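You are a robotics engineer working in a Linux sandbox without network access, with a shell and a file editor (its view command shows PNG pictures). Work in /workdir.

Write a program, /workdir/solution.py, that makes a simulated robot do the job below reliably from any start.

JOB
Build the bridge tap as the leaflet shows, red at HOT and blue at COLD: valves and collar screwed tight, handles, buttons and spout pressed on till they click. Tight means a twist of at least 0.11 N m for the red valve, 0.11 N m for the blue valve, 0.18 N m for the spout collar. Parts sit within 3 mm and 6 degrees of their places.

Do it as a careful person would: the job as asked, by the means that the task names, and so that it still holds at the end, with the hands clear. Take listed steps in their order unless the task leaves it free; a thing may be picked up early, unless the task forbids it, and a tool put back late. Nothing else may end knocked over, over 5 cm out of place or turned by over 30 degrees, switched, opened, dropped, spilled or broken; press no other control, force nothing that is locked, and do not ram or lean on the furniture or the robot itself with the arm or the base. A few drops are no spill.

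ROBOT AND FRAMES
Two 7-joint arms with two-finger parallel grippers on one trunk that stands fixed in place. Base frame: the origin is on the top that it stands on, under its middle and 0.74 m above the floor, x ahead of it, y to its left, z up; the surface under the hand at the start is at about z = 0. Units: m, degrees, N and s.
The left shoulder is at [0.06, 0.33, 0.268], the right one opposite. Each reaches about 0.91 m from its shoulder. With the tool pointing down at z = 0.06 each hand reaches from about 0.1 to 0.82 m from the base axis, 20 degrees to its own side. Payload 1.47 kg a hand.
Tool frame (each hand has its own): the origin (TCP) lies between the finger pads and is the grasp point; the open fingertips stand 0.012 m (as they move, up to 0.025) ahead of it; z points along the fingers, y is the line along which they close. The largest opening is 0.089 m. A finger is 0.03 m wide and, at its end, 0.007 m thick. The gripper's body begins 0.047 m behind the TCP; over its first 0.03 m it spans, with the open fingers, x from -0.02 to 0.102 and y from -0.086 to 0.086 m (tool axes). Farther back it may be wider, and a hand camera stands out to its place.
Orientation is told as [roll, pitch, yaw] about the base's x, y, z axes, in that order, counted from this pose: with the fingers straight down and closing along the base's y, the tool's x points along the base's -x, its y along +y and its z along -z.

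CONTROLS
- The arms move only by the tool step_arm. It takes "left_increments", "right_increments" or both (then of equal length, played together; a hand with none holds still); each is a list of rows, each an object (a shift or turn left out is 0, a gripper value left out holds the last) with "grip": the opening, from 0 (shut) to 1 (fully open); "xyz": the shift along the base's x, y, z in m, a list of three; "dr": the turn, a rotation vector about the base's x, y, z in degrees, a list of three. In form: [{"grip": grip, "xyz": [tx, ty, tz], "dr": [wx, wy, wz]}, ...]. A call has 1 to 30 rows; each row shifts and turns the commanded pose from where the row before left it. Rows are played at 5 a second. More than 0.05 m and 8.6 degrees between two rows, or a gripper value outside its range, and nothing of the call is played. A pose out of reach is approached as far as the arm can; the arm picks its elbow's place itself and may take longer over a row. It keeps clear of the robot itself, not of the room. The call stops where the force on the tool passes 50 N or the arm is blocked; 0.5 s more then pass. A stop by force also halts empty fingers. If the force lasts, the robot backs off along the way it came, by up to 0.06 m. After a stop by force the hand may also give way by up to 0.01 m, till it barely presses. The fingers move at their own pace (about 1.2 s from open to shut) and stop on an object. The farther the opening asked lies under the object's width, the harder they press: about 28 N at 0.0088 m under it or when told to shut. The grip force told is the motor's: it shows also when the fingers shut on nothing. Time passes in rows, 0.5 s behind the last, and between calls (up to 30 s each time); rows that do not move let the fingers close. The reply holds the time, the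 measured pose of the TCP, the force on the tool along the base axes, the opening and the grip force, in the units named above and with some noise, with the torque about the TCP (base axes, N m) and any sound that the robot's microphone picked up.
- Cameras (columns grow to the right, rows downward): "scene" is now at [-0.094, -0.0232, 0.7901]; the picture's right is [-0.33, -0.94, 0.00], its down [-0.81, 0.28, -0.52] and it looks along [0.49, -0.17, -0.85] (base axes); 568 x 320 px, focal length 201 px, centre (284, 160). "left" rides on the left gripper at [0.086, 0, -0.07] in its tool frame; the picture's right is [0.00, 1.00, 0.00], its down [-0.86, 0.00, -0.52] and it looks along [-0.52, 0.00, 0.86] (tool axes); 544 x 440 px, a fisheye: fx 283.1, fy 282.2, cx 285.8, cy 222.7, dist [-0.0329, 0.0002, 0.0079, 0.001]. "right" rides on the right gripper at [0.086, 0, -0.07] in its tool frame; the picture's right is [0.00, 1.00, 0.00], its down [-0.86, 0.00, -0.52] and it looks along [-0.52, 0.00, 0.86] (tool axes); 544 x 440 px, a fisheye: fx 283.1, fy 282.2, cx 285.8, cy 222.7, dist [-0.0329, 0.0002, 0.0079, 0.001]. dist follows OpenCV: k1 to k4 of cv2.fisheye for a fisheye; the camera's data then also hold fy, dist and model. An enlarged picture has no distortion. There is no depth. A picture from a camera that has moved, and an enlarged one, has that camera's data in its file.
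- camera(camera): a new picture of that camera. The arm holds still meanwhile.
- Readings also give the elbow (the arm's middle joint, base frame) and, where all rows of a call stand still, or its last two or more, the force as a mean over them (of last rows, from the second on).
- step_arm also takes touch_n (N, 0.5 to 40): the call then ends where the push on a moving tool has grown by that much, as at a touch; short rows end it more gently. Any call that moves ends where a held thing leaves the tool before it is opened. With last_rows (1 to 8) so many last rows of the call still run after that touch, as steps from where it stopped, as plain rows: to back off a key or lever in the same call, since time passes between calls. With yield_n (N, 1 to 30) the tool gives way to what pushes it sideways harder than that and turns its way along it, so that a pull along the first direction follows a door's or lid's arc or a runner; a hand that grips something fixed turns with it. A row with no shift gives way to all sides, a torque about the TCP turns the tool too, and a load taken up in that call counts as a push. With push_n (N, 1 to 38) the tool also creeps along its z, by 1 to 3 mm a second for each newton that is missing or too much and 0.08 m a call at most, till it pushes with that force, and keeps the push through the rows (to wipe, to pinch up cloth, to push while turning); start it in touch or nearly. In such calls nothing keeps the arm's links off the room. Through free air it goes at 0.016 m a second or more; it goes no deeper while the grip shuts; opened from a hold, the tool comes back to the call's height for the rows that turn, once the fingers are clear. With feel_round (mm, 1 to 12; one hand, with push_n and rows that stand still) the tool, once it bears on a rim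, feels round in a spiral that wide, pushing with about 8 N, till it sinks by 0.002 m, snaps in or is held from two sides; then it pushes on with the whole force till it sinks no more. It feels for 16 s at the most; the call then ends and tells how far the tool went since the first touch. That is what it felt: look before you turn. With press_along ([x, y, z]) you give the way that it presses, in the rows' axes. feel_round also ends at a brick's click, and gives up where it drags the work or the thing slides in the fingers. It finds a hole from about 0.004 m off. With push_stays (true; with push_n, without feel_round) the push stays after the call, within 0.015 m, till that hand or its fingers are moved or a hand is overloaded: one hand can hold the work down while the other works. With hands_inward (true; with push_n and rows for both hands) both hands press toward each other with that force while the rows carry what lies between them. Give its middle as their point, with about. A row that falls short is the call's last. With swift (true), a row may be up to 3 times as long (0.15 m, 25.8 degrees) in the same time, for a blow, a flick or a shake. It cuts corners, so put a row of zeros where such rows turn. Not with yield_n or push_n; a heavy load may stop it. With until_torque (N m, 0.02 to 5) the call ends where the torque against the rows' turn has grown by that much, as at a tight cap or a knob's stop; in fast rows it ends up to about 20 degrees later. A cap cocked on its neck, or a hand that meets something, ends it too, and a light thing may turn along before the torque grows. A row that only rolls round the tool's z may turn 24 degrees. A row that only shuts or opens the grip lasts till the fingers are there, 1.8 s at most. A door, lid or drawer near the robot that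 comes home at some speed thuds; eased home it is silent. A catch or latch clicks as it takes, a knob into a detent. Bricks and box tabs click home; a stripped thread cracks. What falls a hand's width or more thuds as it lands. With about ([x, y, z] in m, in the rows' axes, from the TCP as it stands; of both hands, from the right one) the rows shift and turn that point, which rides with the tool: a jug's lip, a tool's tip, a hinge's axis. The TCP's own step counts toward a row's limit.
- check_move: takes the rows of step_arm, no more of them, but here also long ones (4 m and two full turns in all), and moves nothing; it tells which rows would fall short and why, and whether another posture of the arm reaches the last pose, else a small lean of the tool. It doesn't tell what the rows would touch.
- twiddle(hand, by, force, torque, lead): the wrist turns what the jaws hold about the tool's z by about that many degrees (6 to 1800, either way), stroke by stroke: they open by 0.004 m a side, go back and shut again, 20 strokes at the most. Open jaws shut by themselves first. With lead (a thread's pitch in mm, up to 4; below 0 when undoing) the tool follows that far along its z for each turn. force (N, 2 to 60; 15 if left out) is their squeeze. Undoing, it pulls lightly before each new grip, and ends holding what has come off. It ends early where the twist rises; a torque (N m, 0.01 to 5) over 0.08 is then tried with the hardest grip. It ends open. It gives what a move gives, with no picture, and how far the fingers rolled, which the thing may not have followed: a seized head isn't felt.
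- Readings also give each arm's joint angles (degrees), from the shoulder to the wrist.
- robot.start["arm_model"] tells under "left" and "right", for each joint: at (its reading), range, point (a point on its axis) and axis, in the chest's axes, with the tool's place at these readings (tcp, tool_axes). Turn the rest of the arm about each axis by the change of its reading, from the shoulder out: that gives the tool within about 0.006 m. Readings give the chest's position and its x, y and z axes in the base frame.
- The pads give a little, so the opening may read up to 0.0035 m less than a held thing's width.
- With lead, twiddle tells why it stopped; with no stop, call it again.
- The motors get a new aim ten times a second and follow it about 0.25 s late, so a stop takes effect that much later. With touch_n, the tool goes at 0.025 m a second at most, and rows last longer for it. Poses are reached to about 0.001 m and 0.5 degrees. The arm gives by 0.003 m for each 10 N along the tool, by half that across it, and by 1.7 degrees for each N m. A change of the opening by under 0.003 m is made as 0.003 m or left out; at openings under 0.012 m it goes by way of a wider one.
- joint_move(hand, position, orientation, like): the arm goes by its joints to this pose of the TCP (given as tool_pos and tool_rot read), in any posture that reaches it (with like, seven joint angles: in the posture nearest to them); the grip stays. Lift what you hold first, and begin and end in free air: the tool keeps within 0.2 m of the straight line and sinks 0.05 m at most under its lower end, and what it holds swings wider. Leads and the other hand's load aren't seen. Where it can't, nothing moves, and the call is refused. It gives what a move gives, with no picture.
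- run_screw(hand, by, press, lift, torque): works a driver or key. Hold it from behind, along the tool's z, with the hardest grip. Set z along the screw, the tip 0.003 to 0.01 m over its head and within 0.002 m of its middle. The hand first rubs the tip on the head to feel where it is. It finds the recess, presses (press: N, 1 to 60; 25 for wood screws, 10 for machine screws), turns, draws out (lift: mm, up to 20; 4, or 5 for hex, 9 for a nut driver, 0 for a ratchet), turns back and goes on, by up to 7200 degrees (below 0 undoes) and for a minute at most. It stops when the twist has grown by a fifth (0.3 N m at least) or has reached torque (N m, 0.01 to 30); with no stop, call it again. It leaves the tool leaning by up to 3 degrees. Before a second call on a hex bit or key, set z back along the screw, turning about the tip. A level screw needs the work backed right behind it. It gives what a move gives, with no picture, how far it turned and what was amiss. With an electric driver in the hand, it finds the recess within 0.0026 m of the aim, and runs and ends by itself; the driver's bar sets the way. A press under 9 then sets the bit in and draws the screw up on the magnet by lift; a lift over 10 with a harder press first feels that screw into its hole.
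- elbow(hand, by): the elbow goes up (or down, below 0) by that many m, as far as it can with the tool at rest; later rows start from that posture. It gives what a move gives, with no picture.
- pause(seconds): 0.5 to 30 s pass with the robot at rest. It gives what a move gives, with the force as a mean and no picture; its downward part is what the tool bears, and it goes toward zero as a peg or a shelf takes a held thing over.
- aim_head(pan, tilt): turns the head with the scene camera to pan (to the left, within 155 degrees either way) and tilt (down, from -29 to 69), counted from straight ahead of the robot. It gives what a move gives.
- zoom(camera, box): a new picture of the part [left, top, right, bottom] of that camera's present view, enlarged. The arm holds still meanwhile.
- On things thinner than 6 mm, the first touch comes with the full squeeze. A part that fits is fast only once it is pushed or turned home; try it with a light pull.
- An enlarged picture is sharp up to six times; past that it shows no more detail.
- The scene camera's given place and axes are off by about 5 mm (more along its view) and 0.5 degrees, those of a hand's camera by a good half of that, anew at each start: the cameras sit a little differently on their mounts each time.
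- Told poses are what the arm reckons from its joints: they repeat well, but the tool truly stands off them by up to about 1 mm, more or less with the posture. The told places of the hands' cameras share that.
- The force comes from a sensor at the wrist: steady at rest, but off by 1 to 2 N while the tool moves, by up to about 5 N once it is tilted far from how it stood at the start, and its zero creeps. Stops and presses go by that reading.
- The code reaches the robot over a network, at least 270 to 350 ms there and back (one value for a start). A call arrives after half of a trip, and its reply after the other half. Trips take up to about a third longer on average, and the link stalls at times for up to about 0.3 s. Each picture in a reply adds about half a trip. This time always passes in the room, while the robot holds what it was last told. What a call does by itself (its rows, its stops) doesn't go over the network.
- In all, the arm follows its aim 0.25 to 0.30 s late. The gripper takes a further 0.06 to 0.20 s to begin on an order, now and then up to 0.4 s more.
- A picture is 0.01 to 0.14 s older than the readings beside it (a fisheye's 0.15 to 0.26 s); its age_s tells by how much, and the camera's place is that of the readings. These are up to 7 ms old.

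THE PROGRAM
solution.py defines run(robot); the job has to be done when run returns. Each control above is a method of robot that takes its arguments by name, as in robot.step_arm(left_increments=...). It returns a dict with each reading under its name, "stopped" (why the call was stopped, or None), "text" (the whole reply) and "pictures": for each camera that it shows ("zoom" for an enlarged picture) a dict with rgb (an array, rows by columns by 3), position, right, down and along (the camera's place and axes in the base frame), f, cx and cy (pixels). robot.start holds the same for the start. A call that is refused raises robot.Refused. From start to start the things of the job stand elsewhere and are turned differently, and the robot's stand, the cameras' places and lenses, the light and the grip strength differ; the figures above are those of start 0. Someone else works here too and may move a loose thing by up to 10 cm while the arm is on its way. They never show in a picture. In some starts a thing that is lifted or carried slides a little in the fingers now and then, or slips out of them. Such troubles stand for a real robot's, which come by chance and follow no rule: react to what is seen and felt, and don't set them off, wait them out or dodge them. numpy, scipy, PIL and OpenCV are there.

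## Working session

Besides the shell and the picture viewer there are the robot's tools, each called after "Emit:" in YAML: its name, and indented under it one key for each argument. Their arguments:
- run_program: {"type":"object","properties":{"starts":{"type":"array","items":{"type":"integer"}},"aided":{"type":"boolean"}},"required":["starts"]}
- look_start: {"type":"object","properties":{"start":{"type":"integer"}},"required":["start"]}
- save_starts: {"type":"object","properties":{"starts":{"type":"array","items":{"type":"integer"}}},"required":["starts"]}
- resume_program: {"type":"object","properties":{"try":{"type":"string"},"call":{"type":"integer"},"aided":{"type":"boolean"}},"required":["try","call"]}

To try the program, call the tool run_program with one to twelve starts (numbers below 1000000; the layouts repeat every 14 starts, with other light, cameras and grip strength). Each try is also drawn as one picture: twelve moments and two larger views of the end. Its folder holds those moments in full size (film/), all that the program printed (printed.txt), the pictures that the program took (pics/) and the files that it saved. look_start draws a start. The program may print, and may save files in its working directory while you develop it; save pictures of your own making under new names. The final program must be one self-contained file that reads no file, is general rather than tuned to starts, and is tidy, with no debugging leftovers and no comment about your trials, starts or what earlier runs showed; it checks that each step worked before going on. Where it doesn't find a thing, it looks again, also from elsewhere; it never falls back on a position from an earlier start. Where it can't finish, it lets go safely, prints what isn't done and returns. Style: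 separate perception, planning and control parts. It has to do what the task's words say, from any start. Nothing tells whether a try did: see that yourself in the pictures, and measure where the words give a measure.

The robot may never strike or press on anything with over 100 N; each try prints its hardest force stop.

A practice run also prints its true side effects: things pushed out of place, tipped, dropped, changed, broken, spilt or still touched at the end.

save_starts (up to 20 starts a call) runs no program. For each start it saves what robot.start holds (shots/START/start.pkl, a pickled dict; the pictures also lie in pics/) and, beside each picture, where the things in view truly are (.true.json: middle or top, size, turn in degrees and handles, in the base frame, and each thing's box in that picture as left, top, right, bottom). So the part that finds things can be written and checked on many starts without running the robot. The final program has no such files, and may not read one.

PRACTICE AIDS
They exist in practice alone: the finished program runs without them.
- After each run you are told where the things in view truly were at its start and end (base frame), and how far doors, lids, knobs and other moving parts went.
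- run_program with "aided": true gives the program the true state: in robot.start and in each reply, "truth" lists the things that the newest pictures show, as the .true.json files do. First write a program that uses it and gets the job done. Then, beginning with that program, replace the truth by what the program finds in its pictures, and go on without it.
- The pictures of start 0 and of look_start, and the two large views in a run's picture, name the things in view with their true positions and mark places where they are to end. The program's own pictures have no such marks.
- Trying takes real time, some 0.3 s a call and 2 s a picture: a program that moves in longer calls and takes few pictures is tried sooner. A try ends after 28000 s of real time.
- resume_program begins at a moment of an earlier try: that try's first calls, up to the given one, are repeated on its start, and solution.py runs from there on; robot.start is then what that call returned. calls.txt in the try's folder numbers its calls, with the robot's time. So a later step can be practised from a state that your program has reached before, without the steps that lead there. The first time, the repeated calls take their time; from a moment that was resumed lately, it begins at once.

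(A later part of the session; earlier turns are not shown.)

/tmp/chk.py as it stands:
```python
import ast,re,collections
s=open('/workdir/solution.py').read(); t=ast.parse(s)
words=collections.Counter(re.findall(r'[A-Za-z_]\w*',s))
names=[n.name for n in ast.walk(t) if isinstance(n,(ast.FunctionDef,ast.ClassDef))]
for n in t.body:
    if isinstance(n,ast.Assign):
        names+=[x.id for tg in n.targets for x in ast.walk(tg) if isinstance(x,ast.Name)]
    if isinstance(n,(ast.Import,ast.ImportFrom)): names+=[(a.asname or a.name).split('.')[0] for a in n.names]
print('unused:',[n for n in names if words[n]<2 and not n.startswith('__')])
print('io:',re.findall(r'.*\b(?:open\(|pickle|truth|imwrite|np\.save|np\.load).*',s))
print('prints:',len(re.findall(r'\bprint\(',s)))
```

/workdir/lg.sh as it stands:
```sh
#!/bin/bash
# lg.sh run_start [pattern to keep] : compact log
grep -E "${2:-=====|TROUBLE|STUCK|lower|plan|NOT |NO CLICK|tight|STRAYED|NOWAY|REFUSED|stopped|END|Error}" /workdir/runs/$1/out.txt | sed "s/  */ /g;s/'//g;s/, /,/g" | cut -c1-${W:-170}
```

Emit:
run_program:
  starts: [5,1,0]
  aided: true

```text
start 5: the program ran to its end; ended at 1469 s after 634 calls; force stops 0; side effects: bt cold button on the floor; picture: runs/066_start5/film.png
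truly, at the start (base frame, m): valve shroud middle [0.006, -0.539, 0.016], turned -163.0 degrees; valve shroud middle [0.056, -0.176, 0.016], turned 7.0 degrees; nylon bush middle [0.389, -0.366, 0.013], turned 46.0 degrees; red valve middle [0.212, 0.037, 0.041], turned -95.0 degrees; cross handle middle [0.095, 0.207, 0.011], turned 19.0 degrees; red index button middle [0.28, 0.078, 0.008], turned -87.0 degrees; blue valve middle [0.127, 0.092, 0.012], turned 116.0 degrees; cross handle middle [0.457, 0.145, 0.011], turned 69.0 degrees; blue index button middle [0.406, 0.072, 0.008], turned -68.0 degrees; spout collar middle [0.292, -0.344, 0.013], turned -136.0 degrees; swan neck spout middle [0.262, -0.579, 0.092], turned -21.0 degrees; spout block middle [0.27, -0.558, 0.02], turned -21.0 degrees; leaflet middle [0.548, -0.243, 0.133], turned -93.0 degrees; valve block middle [0.214, 0.065, 0.01], turned -95.0 degrees
truly, at the end (base frame, m): valve shroud middle [0.006, -0.539, 0.016], turned -163.0 degrees; valve shroud middle [0.056, -0.176, 0.016], turned 7.0 degrees; nylon bush middle [0.375, -0.115, 0.013], turned -126.0 degrees; red valve middle [0.336, -0.175, 0.012], turned -90.0 degrees; cross handle middle [0.095, 0.207, 0.011], turned 19.0 degrees; red index button middle [0.375, -0.216, 0.009], turned 0.0 degrees; blue valve middle [0.127, 0.092, 0.012], turned 116.0 degrees; cross handle middle [0.457, 0.145, 0.011], turned 69.0 degrees; blue index button middle [-0.206, -0.201, -0.73], turned 89.0 degrees; spout collar middle [0.375, -0.015, 0.013], turned -132.0 degrees; swan neck spout middle [0.262, -0.579, 0.092], turned -21.0 degrees; spout block middle [0.27, -0.558, 0.02], turned -21.0 degrees

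start 1: the program ran to its end; ended at 1782 s after 665 calls; force stops 0; side effects: none; picture: runs/066_start1/film.png
truly, at the start (base frame, m): valve shroud middle [0.108, -0.185, 0.016], turned 39.0 degrees; valve shroud middle [0.371, -0.097, 0.016], turned 42.0 degrees; nylon bush middle [0.535, -0.325, 0.013], turned 41.0 degrees; red valve middle [0.113, 0.092, 0.012], turned -107.0 degrees; cross handle middle [0.226, 0.371, 0.011], turned -83.0 degrees; red index button middle [0.299, 0.042, 0.008], turned -1.0 degrees; blue valve middle [0.115, 0.192, 0.012], turned -179.0 degrees; cross handle middle [0.379, 0.111, 0.011], turned 74.0 degrees; blue index button middle [0.291, 0.095, 0.008], turned -177.0 degrees; spout collar middle [0.305, -0.199, 0.013], turned 147.0 degrees; swan neck spout middle [0.219, -0.471, 0.092], turned -35.0 degrees; leaflet middle [0.573, 0.011, 0.133], turned -81.0 degrees; spout block middle [0.231, -0.453, 0.02], turned -35.0 degrees; valve block middle [0.2, 0.2, 0.01], turned -90.0 degrees
truly, at the end (base frame, m): valve shroud middle [0.108, -0.185, 0.016], turned 39.0 degrees; valve shroud middle [0.371, -0.097, 0.016], turned 42.0 degrees; nylon bush middle [0.232, -0.059, 0.043], turned 10.0 degrees; red valve middle [0.261, -0.019, 0.042], turned -84.0 degrees; cross handle middle [0.226, 0.371, 0.011], turned -83.0 degrees; red index button middle [0.376, -0.203, 0.009], turned 27.0 degrees; blue valve middle [0.115, 0.192, 0.012], turned -179.0 degrees; cross handle middle [0.379, 0.111, 0.011], turned 74.0 degrees; blue index button middle [0.378, -0.006, 0.009], turned 170.0 degrees; spout collar middle [0.194, -0.007, 0.043], turned 157.0 degrees; swan neck spout middle [0.219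, -0.471, 0.092], turned -35.0 degrees; spout block middle [0.231, -0.453, 0.02], turned -35.0 degrees

start 0: the program ran to its end; ended at 2223 s after 903 calls; force stops 0; side effects: none; picture: runs/066_start0/film.png
truly, at the start (base frame, m): valve shroud middle [0.413, -0.673, 0.016], turned -138.0 degrees; valve shroud middle [0.315, -0.503, 0.016], turned 49.0 degrees; nylon bush middle [0.271, -0.341, 0.013], turned -16.0 degrees; red valve middle [0.173, -0.208, 0.012], turned -105.0 degrees; cross handle middle [0.067, -0.176, 0.011], turned -37.0 degrees; red index button middle [0.294, -0.117, 0.008], turned -53.0 degrees; blue valve middle [0.138, -0.073, 0.012], turned -141.0 degrees; cross handle middle [0.125, 0.043, 0.011], turned -45.0 degrees; blue index button middle [0.303, -0.062, 0.008], turned 56.0 degrees; spout collar middle [0.413, -0.165, 0.013], turned -97.0 degrees; swan neck spout middle [0.719, -0.425, 0.092], turned 45.0 degrees; leaflet middle [0.534, -0.062, 0.133], turned -47.0 degrees; valve block middle [0.141, -0.141, 0.01], turned -45.0 degrees; spout block middle [0.703, -0.41, 0.02], turned 45.0 degrees
truly, at the end (base frame, m): valve shroud middle [0.413, -0.673, 0.016], turned -138.0 degrees; valve shroud middle [0.315, -0.503, 0.016], turned 49.0 degrees; nylon bush middle [0.453, -0.246, 0.013], turned -159.0 degrees; red valve middle [0.413, -0.2, 0.012], turned 39.0 degrees; cross handle middle [0.067, -0.176, 0.011], turned -37.0 degrees; red index button middle [0.393, -0.16, 0.009], turned -16.0 degrees; blue valve middle [0.138, -0.073, 0.012], turned -141.0 degrees; cross handle middle [0.125, 0.043, 0.011], turned -45.0 degrees; blue index button middle [0.326, -0.092, 0.008],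 turned 20.0 degrees; spout collar middle [0.586, -0.282, 0.021], turned 43.0 degrees; swan neck spout middle [0.719, -0.425, 0.092], turned 45.0 degrees
```

```bash
cd /workdir; cp solution_plain_065.py solution.py; for s in 5 1 0; do echo "--- $s"; W=130 ./lg.sh 066_start$s "=====|TROUBLE|INJECT|SETUP|OFF THE|GIVE UP|LOCATED|NO PLAN|SWEEP|stopped|Error|NOT | plan|heard" | head -80; done
```

```text
--- 5
 54.3 ===== nylon bush
 70.6 plan [388.1 -365.4 12.5] tilt 0 right RELAY>0 cost 0.7 gap 42.0 lean 0/0 2.7s
 125.5 INJECT board [195.9 -93.9 51.5] 0.004
 166.0 LOCATED tilt 0 truth ([207.0 -94.0 43.0],[1.2 -0.1 1.0],0)
 191.8 SWEEP left push lean 30 [24.9 0.0 0.0]
 212.4 INJECT pushed under
 265.1 LOCATED tilt 0 truth ([223.0 -101.0 43.0],[-0.4 0.4 1.0],0)
 265.1 NO PLAN [223.4 -101.4 42.0] 147.3s
 302.0 NOT THERE
 345.2 LOCATED tilt 0 truth ([223.0 -101.0 43.0],[-0.1 -0.3 1.0],0)
 345.2 NO PLAN [223.1 -100.7 42.0] 144.3s
 383.5 SWEEP left push lean 45 [-20.8 12.0 0.0]
 429.9 LOCATED tilt 0 truth ([205.0 -88.0 43.0],[-0.4 0.4 1.0],0)
 429.9 plan [205.4 -88.4 42.0] tilt 0 left RELAY>0 cost 2.5 gap 42.0 lean 30/30 4.5s
 483.5 OFF THE BOARD nylon bush
 483.5 ===== spout collar
 494.6 plan [292.3 -343.6 12.7] tilt 0 left RELAY>0 cost 1.2 gap 53.8 lean 15/15 3.6s
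 551.3 INJECT board [263.0 -180.2 57.4] 0.004
 585.5 LOCATED tilt 0 truth ([242.0 -180.0 43.0],[0.8 -0.4 0.8],0)
 637.8 LOCATED tilt 0 truth ([242.0 -180.0 43.0],[0.5 -0.1 0.8],0)
 637.8 NO PLAN [241.5 -179.9 42.1] 132.6s
 689.4 SWEEP left push lean 45 [24.0 0.0 0.0]
 732.8 LOCATED tilt 0 truth ([268.0 -178.0 43.0],[-0.8 -0.3 0.8],0)
 732.8 plan [268.8 -177.7 42.1] tilt 0 left RELAY>0 cost 1.3 gap 53.8 lean 15/15 3.0s
 781.7 OFF THE BOARD spout collar
 781.7 ===== red index button at HOT
 789.5 plan [279.9 78.6 7.8] tilt 0 left RELAY>0 cost 0.6 gap 31.0 lean 0/0 1.5s
 836.0 INJECT board [264.4 -93.4 83.6] 0.045
 876.4 LOCATED tilt 90 truth ([265.0 -180.0 40.0],[1.1 -0.7 1.3],90)
 893.6 SWEEP right push lean 45 [-33.1 -0.0 -0.0]
 910.0 INJECT pushed under
 946.5 LOCATED tilt 90 truth ([264.0 -180.0 39.0],[0.9 -1.1 0.3],90)
 946.5 plan [263.1 -178.9 38.7] tilt 90 left RELAY>90 cost 1.4 gap 29.2 lean 8/90 70.2s
1025.0 OFF THE BOARD red index button
1025.0 ===== red valve at HOT
1036.0 plan [212.0 38.2 41.1] tilt 0 left RELAY>90 cost 3.7 gap 34.8 lean 30/30 145.9s
1118.6 INJECT board [265.0 -136.0 67.0] 0.004
1130.9 LOCATED tilt 0 truth ([266.0 -136.0 63.0],[0.2 0.3 0.5],0)
1139.8 SWEEP right push lean 30 [-35.0 -0.0 -0.0]
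1160.0 INJECT pushed under
1173.4 LOCATED tilt 92 truth ([261.0 -125.0 42.0],[0.5 -0.0 0.5],90)
1173.4 NO PLAN [260.5 -125.0 41.5] 32.5s
1222.7 SWEEP right push lean 75 [24.0 0.0 0.0]
1253.2 LOCATED tilt 89 truth ([276.0 -127.0 42.0],[1.5 0.1 0.3],90)
1253.2 plan [274.5 -127.1 41.7] tilt 89 left RELAY>90 cost 2.9 gap 39.8 lean 15/90 35.5s
1334.1 OFF THE BOARD red valve
1334.1 ===== blue index button at COLD
1342.0 plan [405.7 71.4 7.8] tilt 0 left RELAY>0 cost 0.5 gap 31.0 lean 0/0 1.4s
1379.0 heard thud,thud F [-0.3,-0.3,0.1]
1392.0 INJECT board [195.5 -100.6 82.5] 0.045
1456.4 SETUP the blue index button was not found
1456.4 TROUBLE the blue index button was not found [_run,locate] call 629
--- 1
 71.5 ===== nylon bush
 94.8 plan [535.2 -323.4 12.5] tilt 0 right RELAY>0 cost 0.5 gap 42.0 lean 0/0 2.3s
 142.3 INJECT board [263.3 -34.8 51.9] 0.004
 206.4 SETUP the nylon bush was not found
 206.4 TROUBLE the nylon bush was not found [_run,locate] call 106
 220.6 ===== spout collar
 229.8 plan [303.3 -198.6 12.7] tilt 0 left RELAY>0 cost 1.3 gap 53.8 lean 0/0 1.4s
 297.0 INJECT board [263.8 10.4 58.0] 0.004
 337.6 LOCATED tilt 0 truth ([249.0 -1.0 45.0],[1.4 1.8 2.8],8)
 350.8 SWEEP left push lean 30 [-18.8 -0.0 -0.0]
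 370.4 INJECT pushed under
 433.4 LOCATED tilt 0 truth ([228.0 -6.0 43.0],[0.2 0.9 0.8],0)
 433.4 NO PLAN [227.8 -6.9 42.1] 138.4s
 471.5 SWEEP left push lean 45 [-35.0 0.0 0.0]
 521.2 LOCATED tilt 0 truth ([194.0 -7.0 43.0],[-0.1 0.2 0.8],0)
 521.2 plan [194.1 -7.2 42.1] tilt 0 left RELAY>0 cost 1.7 gap 53.8 lean 0/0 2.7s
 546.9 TROUBLE the left hand met something [_run,fetch,pick,creep] call 236
 596.9 LOCATED tilt 0 truth ([194.0 -7.0 43.0],[-0.3 0.3 0.8],0)
 596.9 plan [194.3 -7.3 42.1] tilt 0 left RELAY>0 cost 1.7 gap 53.8 lean 0/0 2.9s
 621.4 TROUBLE the left hand met something [_run,fetch,pick,creep] call 265
 627.9 GIVE UP spout collar
 627.9 ===== red index button at HOT
 634.3 plan [299.4 42.0 7.8] tilt 0 left RELAY>0 cost 1.2 gap 31.0 lean 0/0 1.1s
 695.0 INJECT board [262.6 -98.9 49.7] 0.012
 754.2 LOCATED tilt 48 truth ([266.0 -105.0 39.0],[1.2 -1.0 0.8],49)
 769.7 SWEEP right push lean 30 [-35.9 -0.0 -0.0]
 791.1 INJECT pushed under
 845.7 LOCATED tilt 0 truth ([262.0 -107.0 39.0],[1.5 -0.6 1.7],48)
 845.7 plan [260.5 -106.4 37.3] tilt 0 right RELAY>0 cost 2.2 gap 31.0 lean 15/15 3.6s
 899.3 OFF THE BOARD red index button
 899.3 ===== red valve at HOT
 906.5 plan [111.2 92.2 12.3] tilt 89 right RELAY>90 cost 0.6 gap 39.8 lean 1/90 4.3s
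 976.2 INJECT board [263.7 -42.3 96.9] 0.004
 996.2 LOCATED tilt 0 truth ([271.0 -24.0 63.0],[0.9 -0.0 0.5],0)
1015.6 SWEEP left push lean 30 [-41.4 -0.0 -0.0]
1037.0 INJECT pushed under
1052.2 LOCATED tilt 91 truth ([261.0 -19.0 42.0],[0.0 -0.3 0.5],90)
1052.2 plan [261.0 -18.7 41.5] tilt 91 left RELAY>90 cost 2.2 gap 39.8 lean 16/75 7.2s
1078.1 NOT THERE
1096.8 LOCATED tilt 92 truth ([261.0 -19.0 42.0],[0.1 -0.2 0.5],90)
1096.8 plan [260.9 -18.8 41.5] tilt 92 left RELAY>90 cost 2.5 gap 39.8 lean 17/75 7.4s
1117.0 NOT THERE
1135.7 LOCATED tilt 93 truth ([261.0 -19.0 42.0],[0.0 -0.2 0.6],90)
1135.7 plan [261.0 -18.8 41.4] tilt 93 left RELAY>90 cost 2.4 gap 39.8 lean 18/75 7.3s
1157.8 NOT THERE
1176.2 LOCATED tilt 93 truth ([261.0 -19.0 42.0],[0.5 -0.2 0.6],90)
1176.2 plan [260.5 -18.8 41.4] tilt 93 left RELAY>90 cost 2.3 gap 39.8 lean 18/75 7.3s
1204.1 NOT THERE
1204.1 TROUBLE not picked [_run,fetch] call 475
1226.9 LOCATED tilt 91 truth ([261.0 -19.0 42.0],[0.2 -0.2 0.5],90)
1226.9 plan [260.8 -18.8 41.5] tilt 91 left RELAY>90 cost 2.2 gap 39.8 lean 16/75 7.0s
1253.0 NOT THERE
1270.4 LOCATED tilt 92 truth ([261.0 -19.0 42.0],[0.5 0.0 0.6],90)
1270.4 plan [260.5 -19.0 41.4] tilt 92 left RELAY>90 cost 2.3 gap 39.8 lean 17/75 7.0s
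1296.6 NOT THERE
1315.1 LOCATED tilt 92 truth ([261.0 -19.0 42.0],[0.5 -0.0 0.6],90)
1315.1 plan [260.5 -19.0 41.4] tilt 92 left RELAY>90 cost 2.3 gap 39.8 lean 17/75 7.1s
1340.5 NOT THERE
1359.2 LOCATED tilt 91 truth ([261.0 -19.0 42.0],[-0.0 -0.1 0.4],90)
1359.2 plan [261.0 -18.9 41.6] tilt 91 left RELAY>90 cost 2.3 gap 39.8 lean 16/75 7.7s
1384.6 NOT THERE
1384.6 TROUBLE not picked [_run,fetch] call 517
1401.0 GIVE UP red valve
1401.0 ===== blue index button at COLD
1406.8 plan [290.8 95.2 7.8] tilt 0 left RELAY>0 cost 0.8 gap 31.0 lean 0/0 0.9s
1461.2 INJECT board [260.9 -79.4 60.9] 0.012
1517.6 LOCATED tilt 90 truth ([265.0 -66.0 40.0],[1.4 -0.2 1.3],90)
1534.0 SWEEP right push lean 30 [-34.8 -0.0 -0.0]
1553.9 INJECT pushed under
1606.1 LOCATED None truth ([258.0 -64.0 39.0],[2.1 0.3 0.3],90)
1704.1 LOCATED tilt 90 truth ([258.0 -64.0 39.0],[2.3 -0.0 0.3],90)
1704.1 plan [255.7 -64.0 38.7] tilt 90 right RELAY>90 cost 1.8 gap 29.2 lean 8/89 85.6s
1771.2 OFF THE BOARD blue index button
--- 0
 84.4 ===== nylon bush
 97.2 plan [271.2 -339.4 12.5] tilt 0 right RELAY>0 cost 2.1 gap 42.0 lean 15/15 3.2s
 161.2 INJECT board [353.1 -268.0 54.5] 0.012
 199.9 LOCATED tilt 0 truth ([355.0 -268.0 43.0],[0.3 2.4 1.0],0)
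 215.1 SWEEP right push lean 30 [-22.1 -22.2 -0.0]
 235.1 INJECT pushed under
 373.9 LOCATED tilt 0 truth ([333.0 -283.0 43.0],[-1.2 2.3 1.0],0)
 373.9 NO PLAN [334.2 -285.3 42.0] 134.5s
 427.9 SWEEP right push lean 75 [0.0 35.0 0.0]
 488.9 LOCATED tilt 0 truth ([335.0 -243.0 43.0],[0.2 2.0 1.0],0)
 488.9 plan [334.8 -245.0 42.0] tilt 0 right RELAY>0 cost 0.7 gap 42.0 lean 15/15 2.3s
 533.6 OFF THE BOARD nylon bush
 533.6 ===== spout collar
 540.5 plan [413.7 -164.2 12.7] tilt 0 right RELAY>0 cost 1.0 gap 53.8 lean 0/0 1.7s
 589.6 INJECT board [378.6 -295.3 98.1] 0.004
 641.0 LOCATED tilt 90 truth ([586.0 -282.0 21.0],[-1.7 0.0 0.1],90)
 641.0 SETUP fell off
 641.0 ===== red index button at HOT
 654.3 plan [293.6 -116.8 7.8] tilt 0 left RELAY>0 cost 0.7 gap 31.0 lean 0/0 1.3s
 717.0 INJECT board [300.6 -309.2 63.0] 0.025
 751.2 LOCATED tilt 90 truth ([288.0 -309.0 40.0],[-0.6 -1.4 1.3],90)
 768.6 SWEEP right push lean 75 [29.5 29.5 0.0]
 788.7 INJECT pushed under
 834.1 LOCATED tilt 90 truth ([292.0 -273.0 39.0],[-1.2 -1.0 0.3],90)
 834.1 NO PLAN [293.2 -272.0 38.7] 77.5s
 877.2 SWEEP right push lean 75 [30.3 17.5 0.0]
 936.0 LOCATED tilt 48 truth ([321.0 -250.0 39.0],[0.4 -1.4 0.8],47)
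 936.0 plan [320.6 -248.6 38.2] tilt 48 right RELAY>48 cost 1.9 gap 29.2 lean 8/48 94.4s
1005.4 OFF THE BOARD red index button
1005.4 ===== red valve at HOT
1017.0 plan [174.4 -210.5 12.0] tilt 92 right RELAY>90 cost 3.8 gap 39.8 lean 17/75 8.3s
1093.9 INJECT board [393.1 -303.1 76.6] 0.004
1117.8 LOCATED tilt 116 truth ([383.0 -304.0 42.0],[-2.6 -1.3 -5.0],90)
1134.0 LOCATED tilt 116 truth ([383.0 -304.0 42.0],[-2.3 -0.9 -5.0],90)
1134.0 plan [385.3 -303.1 47.0] tilt 116 right RELAY>90 cost 3.3 gap 29.8 lean 21/135 40.5s
1172.0 NOT THERE
1242.7 LOCATED tilt 135 truth ([383.0 -304.0 42.0],[-5.6 -1.9 -12.9],90)
1242.7 plan [388.6 -302.1 54.9] tilt 135 right RELAY>90 cost 2.3 gap 39.8 lean 15/150 12.2s
1266.4 NOT THERE
1294.1 LOCATED tilt 115 truth ([383.0 -304.0 42.0],[-2.8 -1.0 -4.7],90)
1294.1 plan [385.8 -303.0 46.7] tilt 115 right RELAY>90 cost 3.2 gap 29.8 lean 11/120 42.3s
1333.0 NOT THERE
1354.3 LOCATED tilt 116 truth ([383.0 -304.0 42.0],[-2.3 0.8 -5.1],90)
1354.3 plan [385.3 -304.8 47.1] tilt 116 right RELAY>90 cost 2.6 gap 39.8 lean 19/135 8.8s
1376.0 NOT THERE
1376.0 TROUBLE not picked [_run,fetch] call 589
1406.4 LOCATED None truth ([383.0 -304.0 42.0],[-2.7 -0.1 -4.8],90)
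1464.6 LOCATED tilt 115 truth ([383.0 -304.0 42.0],[-2.3 -1.7 -4.7],90)
1464.6 plan [385.3 -302.3 46.7] tilt 115 right RELAY>90 cost 3.2 gap 29.8 lean 10/120 35.4s
1504.3 NOT THERE
1523.5 LOCATED tilt 116 truth ([383.0 -304.0 42.0],[-1.8 1.3 -5.1],90)
1523.5 plan [384.8 -305.3 47.1] tilt 116 right RELAY>90 cost 3.1 gap 39.8 lean 19/135 32.2s
1560.6 NOT THERE
1633.7 LOCATED tilt 116 truth ([383.0 -304.0 42.0],[-2.4 0.7 -5.0],90)
1633.7 plan [385.4 -304.7 47.0] tilt 116 right RELAY>90 cost 2.7 gap 39.8 lean 19/135 7.0s
1651.7 NOT THERE
1672.4 LOCATED tilt 115 truth ([383.0 -304.0 42.0],[-2.3 0.8 -4.5],90)
1672.4 plan [385.3 -304.8 46.5] tilt 115 right RELAY>90 cost 2.6 gap 39.8 lean 20/135 7.6s
1691.3 NOT THERE
1691.3 TROUBLE not picked [_run,fetch] call 690
1702.9 GIVE UP red valve
1702.9 ===== blue index button at COLD
1710.9 plan [302.7 -64.9 7.8] tilt 0 right RELAY>0 cost 0.7 gap 31.0 lean 0/0 1.4s
1761.7 INJECT board [328.3 -338.5 62.6] 0.025
1806.9 LOCATED tilt 0 truth ([330.0 -337.0 38.0],[0.2 1.4 0.7],0)
1819.9 SWEEP right push lean 60 [24.3 24.3 0.0]
1839.2 INJECT pushed under
1885.0 LOCATED tilt 48 truth ([340.0 -310.0 38.0],[0.2 -0.3 -0.2],0)
1885.0 NO PLAN [339.8 -309.7 38.2] 101.5s
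1934.1 SWEEP right push lean 75 [20.8 12.0 0.0]
1976.6 LOCATED tilt 0 truth ([361.0 -295.0 38.0],[-0.6 -0.2 0.7],0)
1976.6 NO PLAN [361.6 -294.8 37.3] 122.6s
1976.6 TROUBLE the blue index button cannot be reached [_run,fetch,dislodge] call 819
2048.5 LOCATED tilt 0 truth ([361.0 -295.0 38.0],[-0.3 2.3 0.7],0)
2048.5 NO PLAN [361.3 -297.3 37.3] 140.4s
2089.0 SWEEP right push lean 75 [3.4 12.6 0.0]
2133.4 LOCATED tilt 0 truth ([365.0 -280.0 38.0],[-0.2 1.7 0.7],0)
2133.4 plan [365.2 -281.7 37.3] tilt 0 left RELAY>0 cost 3.5 gap 31.0 lean 15/15 24.4s
2213.2 OFF THE BOARD blue index button
```

```bash
cd /workdir && cmp solution.py solution_plain_065.py && echo SAME && wc -l solution.py && python3 /tmp/chk.py; awk 'length>120' solution.py | wc -l; ls; ls tries 2>/dev/null | tail -15
```

```text
SAME
3179 solution.py
unused: []
io: []
prints: 3
0
P_cam.pkl
P_tool.pkl
c1.py
c2.py
c3.py
c4.py
c5.py
calib.py
carve.py
carve2.py
crop.py
ctx.sh
dev.py
ds.py
e1.py
e2.py
e3.py
e4.py
e5.py
e6.py
ed.py
exp
fix.pkl
held.py
inj.sh
inj5.sh
jm.pkl
jm.py
lay.py
lg.sh
m.png
m1.png
m2.png
mk.sh
mock.py
mont.py
mounts.pkl
mv.sh
o1.txt
o2.txt
o3.txt
o4.txt
o_0.txt
o_1.txt
o_2.txt
o_5.txt
ov.py
p.out
p.prof
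p1.py
p2.py
p3.py
p4.py
pics
probe_out.pkl
r1.pkl
r2.pkl
rp.py
runs
seg.sh
shots
solution.py
solution_plain_045.py
solution_plain_054.py
solution_plain_065.py
src
src_ctx10
src_ctx11
src_ctx12
src_ctx13
src_ctx14
src_ctx14b
src_ctx15
src_ctx15b
src_ctx16a
src_ctx16b
src_ctx3
src_ctx5
src_ctx6
src_ctx7
src_ctx8
start0
t1.py
t10.py
t11.py
t12.py
t13.py
t14.py
t2.py
t20.py
t21.py
t22.py
t23.py
t24.py
t25.py
t26.py
t27.py
t28.py
t29.py
t3.py
t30.py
t31.py
t32.py
t33.py
t34.py
t35.py
t36.py
t37.py
t38.py
t39.py
t4.py
t40.py
t41.py
t42.py
t43.py
t44.py
t45.py
t46.py
t47.py
t48.py
t49.py
t5.py
t50.py
t51.py
t52.py
t53.py
t54.py
t6.py
t60.py
t61.py
t62.py
t63.py
t64.py
t65.py
t66.out
t66.py
t67.py
t68.py
t69.py
t7.py
t70.py
t71.py
t72.py
t73.py
t74.py
t75.py
t76.py
t77.py
t78.py
t79.py
t8.py
t80.py
t81.py
t82.py
t9.py
```

```bash
cd /workdir && cat lg.sh; ls runs | tail -16; for s in 139 140 147 144 145; do echo "== $s"; cat runs/*065*start$s/printed.txt | head -40; done
```

```text
#!/bin/bash
# lg.sh run_start [pattern to keep] : compact log
grep -E "${2:-=====|TROUBLE|STUCK|lower|plan|NOT |NO CLICK|tight|STRAYED|NOWAY|REFUSED|stopped|END|Error}" /workdir/runs/$1/out.txt | sed "s/  */ /g;s/'//g;s/, /,/g" | cut -c1-${W:-170}
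064_start0
064_start4
064_start5
065_start139
065_start140
065_start141
065_start142
065_start143
065_start144
065_start145
065_start146
065_start147
065_start148
066_start0
066_start1
066_start5
== 139
Setback with the red index button at HOT: the red index button did not come between the fingers as it should.
The tap is built.
== 140
Setback with the blue valve at COLD: the blue valve did not come between the fingers as it should.
The tap is built.
== 147
Setback with the red valve at HOT: the red valve did not come between the fingers as it should.
The tap is built.
== 144
Setback with the valve shroud at HOT: the valve shroud at HOT does not sit right.
The tap is built.
== 145
Setback with the nylon bush: the nylon bush slipped out of the fingers.
The tap is built.
```

```bash
cd /workdir && wc -l src/*; sed -n 1,260p solution.py
```

```text
   290 src/a_head.py
   249 src/b_parts.py
    51 src/b_room.py
   276 src/c_vision.py
    50 src/d_table.py
   352 src/d_zfind.py
   271 src/d_zworld.py
   208 src/e_arm.py
   148 src/f_plan.py
   279 src/g_grasp.py
    55 src/g_look.py
   257 src/h_control.py
   190 src/i_crew.py
   503 src/j_job.py
  3179 total
"""Builds the bridge tap: valves, shrouds, handles, buttons, bush, collar, spout.

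The file has five parts: geometry, perception, planning, control and the job.
Lengths are in metres unless a name says otherwise; poses are 4 x 4 matrices.
"""
import collections
import contextlib
import functools
import itertools
import warnings
from dataclasses import dataclass

import cv2
import numpy as np
from scipy.sparse.csgraph import dijkstra
from scipy.spatial import ConvexHull
from scipy.spatial.distance import cdist
from scipy.spatial.transform import Rotation

MM = 0.001
UP = np.array([0.0, 0.0, 1.0])
TOOL_DOWN = np.diag([-1.0, 1.0, -1.0])
HANDS = ("left", "right")
COLOURS = ("table", "copper", "wood", "brass", "red", "blue", "white", "paper", "dark")


class Trouble(Exception):
    """A step did not work; the text says why."""


class NoWay(Trouble):
    """No move was found that gets a hand to where it should go."""


class Refusal(Trouble):
    """The robot would not do a move."""


# ======================================================================
# GEOMETRY
# ======================================================================

def unit(v):
    v = np.asarray(v, float)
    return v / np.maximum(np.linalg.norm(v, axis=-1, keepdims=True), 1e-12)


def pose(position=(0, 0, 0), axes=None):
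    T = np.eye(4)
    T[:3, 3] = position
    if axes is not None:
        T[:3, :3] = axes
    return T


def spin(axis, degrees):
    """The rotation matrix of a turn about an axis."""
    return Rotation.from_rotvec(unit(axis) * np.radians(degrees)).as_matrix()


def turned(axis, degrees):
    return pose(axes=spin(axis, degrees))


def inverse(T):
    return pose(-T[:3, :3].T @ T[:3, 3], T[:3, :3].T)


def apply(T, points):
    """Points carried by one pose, or by each of many."""
    if T.ndim == 3:
        return points @ T[:, :3, :3].transpose(0, 2, 1) + T[:, None, :3, 3]
    return np.asarray(points, float) @ T[:3, :3].T + T[:3, 3]


def shifted(T, shift):
    return pose(T[:3, 3] + shift, T[:3, :3])


def raised(T, height):
    return shifted(T, UP * height)


def nudged(T, step):
    """T shifted by step[:3] and turned about its own origin by the rotation vector step[3:]; or by many steps."""
    moved = np.tile(T, step.shape[:-1] + (1, 1))
    moved[..., :3, :3] = Rotation.from_rotvec(step[..., 3:]).as_matrix() @ T[:3, :3]
    moved[..., :3, 3] += step[..., :3]
    return moved


def difference(goal, T):
    """The step with which nudged takes T to goal."""
    turn = Rotation.from_matrix(goal[:3, :3] @ T[:3, :3].T).as_rotvec()
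    return np.r_[goal[:3, 3] - T[:3, 3], turn]


def axes_from(z, x):
    """Right-handed axes with this z and with x as near to the given one as can be."""
    z = unit(z)
    y = unit(np.cross(z, x))
    return np.column_stack([np.cross(y, z), y, z])


def level(degrees):
    """The level direction with this compass angle."""
    return np.array([np.cos(np.radians(degrees)), np.sin(np.radians(degrees)), 0.0])


def heading(v):
    return np.degrees(np.arctan2(v[1], v[0]))


def angle(a, b):
    return np.degrees(np.arccos(np.clip(unit(a) @ unit(b), -1, 1)))


def wrap(degrees, period=360.0):
    return (degrees + period / 2) % period - period / 2


def apart(a, b):
    """The level distance between two points."""
    return float(np.hypot(a[0] - b[0], a[1] - b[1]))


class Lathe:
    """A body turned about z. Profiles are (radius, height) pairs in mm, from the foot up.

    A smooth one runs on into its neighbours and has no rims.
    """

    def __init__(self, outer, bore=None, sides=48, place=None, colour="copper", smooth=False):
        self.outer = np.array(outer, float) * MM
        solid = [(0, outer[0][1]), (0, outer[-1][1])]
        self.bore = np.array(bore or solid, float) * MM
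        self.sides, self.colour, self.smooth = sides, colour, smooth
        self.place = np.eye(4) if place is None else place

    def rings(self, profile):
        a = np.arange(self.sides) * 2 * np.pi / self.sides
        return np.array([np.c_[r * np.cos(a), r * np.sin(a), np.full(self.sides, z)] for r, z in profile])

    def edges(self):
        """Both ends of each edge and the normals of the two faces that meet there."""
        profile = np.vstack([self.outer, self.bore[::-1]])
        rings = self.rings(profile)
        above, beside = np.roll(rings, -1, 0), np.roll(rings, -1, 1)
        faces = unit(np.cross(np.roll(above, -1, 1) - rings, above - beside))
        round_ = profile[:, 0] > 0
        steep = (np.abs(np.roll(profile[:, 1], -1) - profile[:, 1]) > 1e-5) & round_
        hoops = [a[round_ & (not self.smooth)].reshape(-1, 3) for a in (rings, beside, faces, np.roll(faces, 1, 0))]
        seams = [a[steep].reshape(-1, 3) for a in (rings, above, faces, np.roll(faces, 1, 1))]
        return [np.vstack(pair) for pair in zip(hoops, seams)]

    def holds(self, p, skin):
        r = np.hypot(p[..., 0], p[..., 1])
        z = p[..., 2]
        inner = np.interp(z, self.bore[:, 1], self.bore[:, 0])
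        return ((z > self.outer[0, 1] + skin) & (z < self.outer[-1, 1] - skin)
                & (r < np.interp(z, self.outer[:, 1], self.outer[:, 0]) - skin)
                & ((r > inner + skin) | (inner == 0)))

    def hides(self, points, eye):
        """Which points this piece hides from an eye; all in the piece's own frame."""
        low, high = self.outer[[0, -1], 1]
        rays, towards = unit(eye - points), UP * (low + high) / 2 - points
        nearest = (towards * rays).sum(1)
        inside = self.outer[:, 0].max() ** 2 + (high - low) ** 2 / 4 - (towards ** 2).sum(1) + nearest ** 2
        half = np.sqrt(np.maximum(inside, 0))
        first = np.maximum(nearest - half, 0.0005)
        last = np.minimum(nearest + half, np.linalg.norm(eye - points, axis=1))
        met = last > first
        depth = first[met, None] + (last - first)[met, None] * np.linspace(0, 1, 28) ** 1.5
        met[met] = self.holds(points[met, None] + rays[met, None] * depth[..., None], 0.0003).any(1)
        return met

    def lumps(self):
        """Point sets whose convex hulls make up the body."""
        rings = self.rings(self.outer)[:, ::max(1, self.sides // 24)]
        return [rings[i:i + 2].reshape(-1, 3) for i in range(len(rings) - 1)]

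    def block(self):
        """The pose, half sizes and corner radius of a rounded box around the body."""
        low, high = self.outer[[0, -1], 1]
        return self.place @ pose(UP * (low + high) / 2), (0, 0, (high - low) / 2), self.outer[:, 0].max()


class Prism:
    """A convex outline (anticlockwise, mm) drawn out along z between two heights."""

    def __init__(self, outline, low, high, place=None, colour="wood"):
        self.outline = np.array(outline, float) * MM
        self.low, self.high = min(low, high) * MM, max(low, high) * MM
        side = unit(np.roll(self.outline, -1, 0) - self.outline)
        self.normals = np.c_[side[:, 1], -side[:, 0], np.zeros(len(side))]
        self.faces = np.vstack([self.normals, UP, -UP])
        self.bounds = np.r_[(self.outline * self.normals[:, :2]).sum(1), self.high, -self.low]
        self.place = np.eye(4) if place is None else place
        self.colour = colour

    def ring(self, z):
        return np.c_[self.outline, np.full(len(self.outline), z)]

    def edges(self):
        foot, top, up = self.ring(self.low), self.ring(self.high), np.tile(UP, (len(self.outline), 1))
        return [np.vstack(column) for column in zip(
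            (foot, np.roll(foot, -1, 0), self.normals, -up), (top, np.roll(top, -1, 0), self.normals, up),
            (foot, top, self.normals, np.roll(self.normals, 1, 0)))]

    def holds(self, p, skin):
        return (p @ self.faces.T < self.bounds - skin).all(-1)

    def hides(self, points, eye):
        rate = (eye - points) @ self.faces.T + 1e-12
        share = (self.bounds - 0.0003 - points @ self.faces.T) / rate
        return np.where(rate < 0, share, 0).max(1, initial=0) < np.where(rate > 0, share, 1).min(1, initial=1)

    def lumps(self):
        return [np.vstack([self.ring(self.low), self.ring(self.high)])]

    def block(self):
        low, high = np.r_[self.outline.min(0), self.low], np.r_[self.outline.max(0), self.high]
        return self.place @ pose((low + high) / 2), (high - low) / 2, 0.0


def rectangle(x0, x1, y0, y1, corner=0.0):
    """The outline of a rectangle, with rounded corners if a radius is given."""
    centres = ((x1 - corner, y1 - corner), (x0 + corner, y1 - corner),
               (x0 + corner, y0 + corner), (x1 - corner, y0 + corner))
    return [(x, y) + corner * level(90 * k + a)[:2]
            for k, (x, y) in enumerate(centres) for a in ((0, 30, 60, 90) if corner else (0,))]


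class Shape:
    """A rigid thing made of pieces, with sample points along all of its edges."""

    def __init__(self, pieces, spacing=0.0015):
        self.pieces = pieces
        rows = []
        for piece in pieces:
            start, end, left, right = piece.edges()
            count = np.maximum(1, (np.linalg.norm(end - start, axis=1) / spacing + 0.13).astype(int))
            edge = np.repeat(np.arange(len(count)), count)
            along = np.concatenate([(np.arange(n) + 0.5) / n for n in count])[:, None]
            axes = piece.place[:3, :3].T
            rows.append((apply(piece.place, start[edge] * (1 - along) + end[edge] * along),
                         unit(end - start)[edge] @ axes, left[edge] @ axes, right[edge] @ axes))
        self.points, self.tangents, self.left, self.right = (np.concatenate(column) for column in zip(*rows))
        self.sharp = (self.left * self.right).sum(1) < np.cos(np.radians(38))
        self.lumps = [(apply(p.place, lump), p.colour) for p in pieces for lump in p.lumps()]
        self.colours = sorted({piece.colour for piece in pieces})
        self.blocks = [piece.block() for piece in pieces]
        self.cloud = np.vstack([lump for lump, _ in self.lumps])
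        self.middle = (self.cloud.min(0) + self.cloud.max(0)) / 2
        self.radius = np.linalg.norm(self.cloud - self.middle, axis=1).max()

    def skin(self):
        """Points spread over the surface, their normals and colours, and the area that each stands for."""
```

```bash
cd /workdir && grep -n "come between" -B45 -A12 src/*.py | cut -c1-170 | sed 's/^src\///' ; ls runs/065_start139 runs/065_start139/pics | head -30; wc -l runs/065_start139/calls.txt
```

```text
j_job.py-31-        return free_spots(self.world.table, self.obstacles(0.13), self.world.tap.place[:3, 3], self.feet, avoid)
j_job.py-32-
j_job.py-33-    def transfers(self, thing, holds, goal_sets, rise, fine):
j_job.py-34-        """The ways in which the hands can take a thing to the first set of goals that is within their reach."""
j_job.py-35-        for goals in goal_sets:
j_job.py-36-            found = []
j_job.py-37-            for hand, hold in itertools.product(self.hands, holds):
j_job.py-38-                gap = hold.width + (LEAST_PLAY if fine else PLAY)
j_job.py-39-                spaces = self.crew.space(hand, gap), self.crew.space(hand, gap, None, finger_cover(hold.least), thing)
j_job.py-40-                found.append((hand, plan_transfer(*spaces, hand.joints, thing, hold, goals, rise, fine)))
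j_job.py-41-            if any(transfer.hold for _, transfer in found):
j_job.py-42-                return found
j_job.py-43-        return []
j_job.py-44-
j_job.py-45-    def found_again(self, hand, thing):
j_job.py-46-        """A thing as the hand above it sees it, or None; as it was seen last, if the tap hides it from there."""
j_job.py-47-        view = hand.look(thing.middle, max(0.07, thing.kind.shape.radius))
j_job.py-48-        if share_seen(view, thing, self.world.built) < 0.5 * share_seen(view, thing, []):
j_job.py-49-            return thing
j_job.py-50-        if self.world.upset(thing):
j_job.py-51-            seen = self.world.reconsider([view], thing)
j_job.py-52-        else:
j_job.py-53-            found = [seen for seen in self.world.update(view) if seen.kind is thing.kind]
j_job.py-54-            seen = min(found, key=lambda seen: apart(seen.middle, thing.middle), default=None)
j_job.py-55-        if seen is None or apart(seen.middle, thing.middle) > (0.05 if seen.trust > 1 else 0.012):
j_job.py-56-            self.crew.wonder_about(thing.middle)
j_job.py-57-            return None
j_job.py-58-        return seen
j_job.py-59-
j_job.py-60-    def as_planned(self, hand, seen, thing, transfer):
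j_job.py-61-        """Whether a thing that is seen anew can still be taken as was planned."""
j_job.py-62-        if np.linalg.norm(seen.middle - thing.middle) > 0.012 or angle(seen.place[:3, 2], thing.place[:3, 2]) > 15:
j_job.py-63-            return False
j_job.py-64-        seen.place = matched(seen.kind, thing.place, seen.place)
j_job.py-65-        return self.crew.space(hand, transfer.gap).hand_clearance((seen.place @ transfer.grasp)[None])[0] > -0.0012
j_job.py-66-
j_job.py-67-    def pick(self, hand, thing, transfer):
j_job.py-68-        """Takes a thing up."""
j_job.py-69-        tool, hold = thing.place @ transfer.grasp, transfer.hold
j_job.py-70-        hand.glide(backed(tool, thing.kind.standoff))
j_job.py-71-        hand.creep(tool, 0.003)
j_job.py-72-        hand.grip(0)
j_job.py-73-        if not hold.fits(hand.gap):
j_job.py-74-            hand.grip(transfer.gap)
j_job.py-75-            self.world.fallen.add(thing.kind)
j_job.py:76:            raise Trouble(f"the {thing.kind.name} did not come between the fingers as it should")
j_job.py-77-        self.world.forget(thing)
j_job.py-78-        place = inverse(hand.tool) @ thing.place
j_job.py-79-        place[1, 3] = inverse(transfer.grasp)[1, 3]
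j_job.py-80-        hand.load = Thing(thing.kind, place)
j_job.py-81-        way, out = thing.place[:3, 2] if thing.place[2, 2] > 0.8 else UP, way_out(thing, self.world.tap)
j_job.py-82-        if out.any():
j_job.py-83-            hand.creep(shifted(hand.target, out))
j_job.py-84-        hand.glide(shifted(hand.target, way * HOVER), 0.012)
j_job.py-85-        self.look_at_load(hand)
j_job.py-86-
j_job.py-87-    def look_at_load(self, hand, view=None):
j_job.py-88-        """Finds how a part sits in the fingers now; true if it was made out."""
runs/065_start139:
calls.txt
film
film.png
pics
printed.txt
solution.py

runs/065_start139/pics:
000_left.json
000_left.png
000_right.json
000_right.png
000_scene.json
000_scene.png
013_zoom.json
013_zoom.png
016_zoom.json
016_zoom.png
020_zoom.json
020_zoom.png
021_zoom.json
021_zoom.png
022_zoom.json
022_zoom.png
024_zoom.json
024_zoom.png
025_zoom.json
025_zoom.png
040_zoom.json
785 runs/065_start139/calls.txt
```

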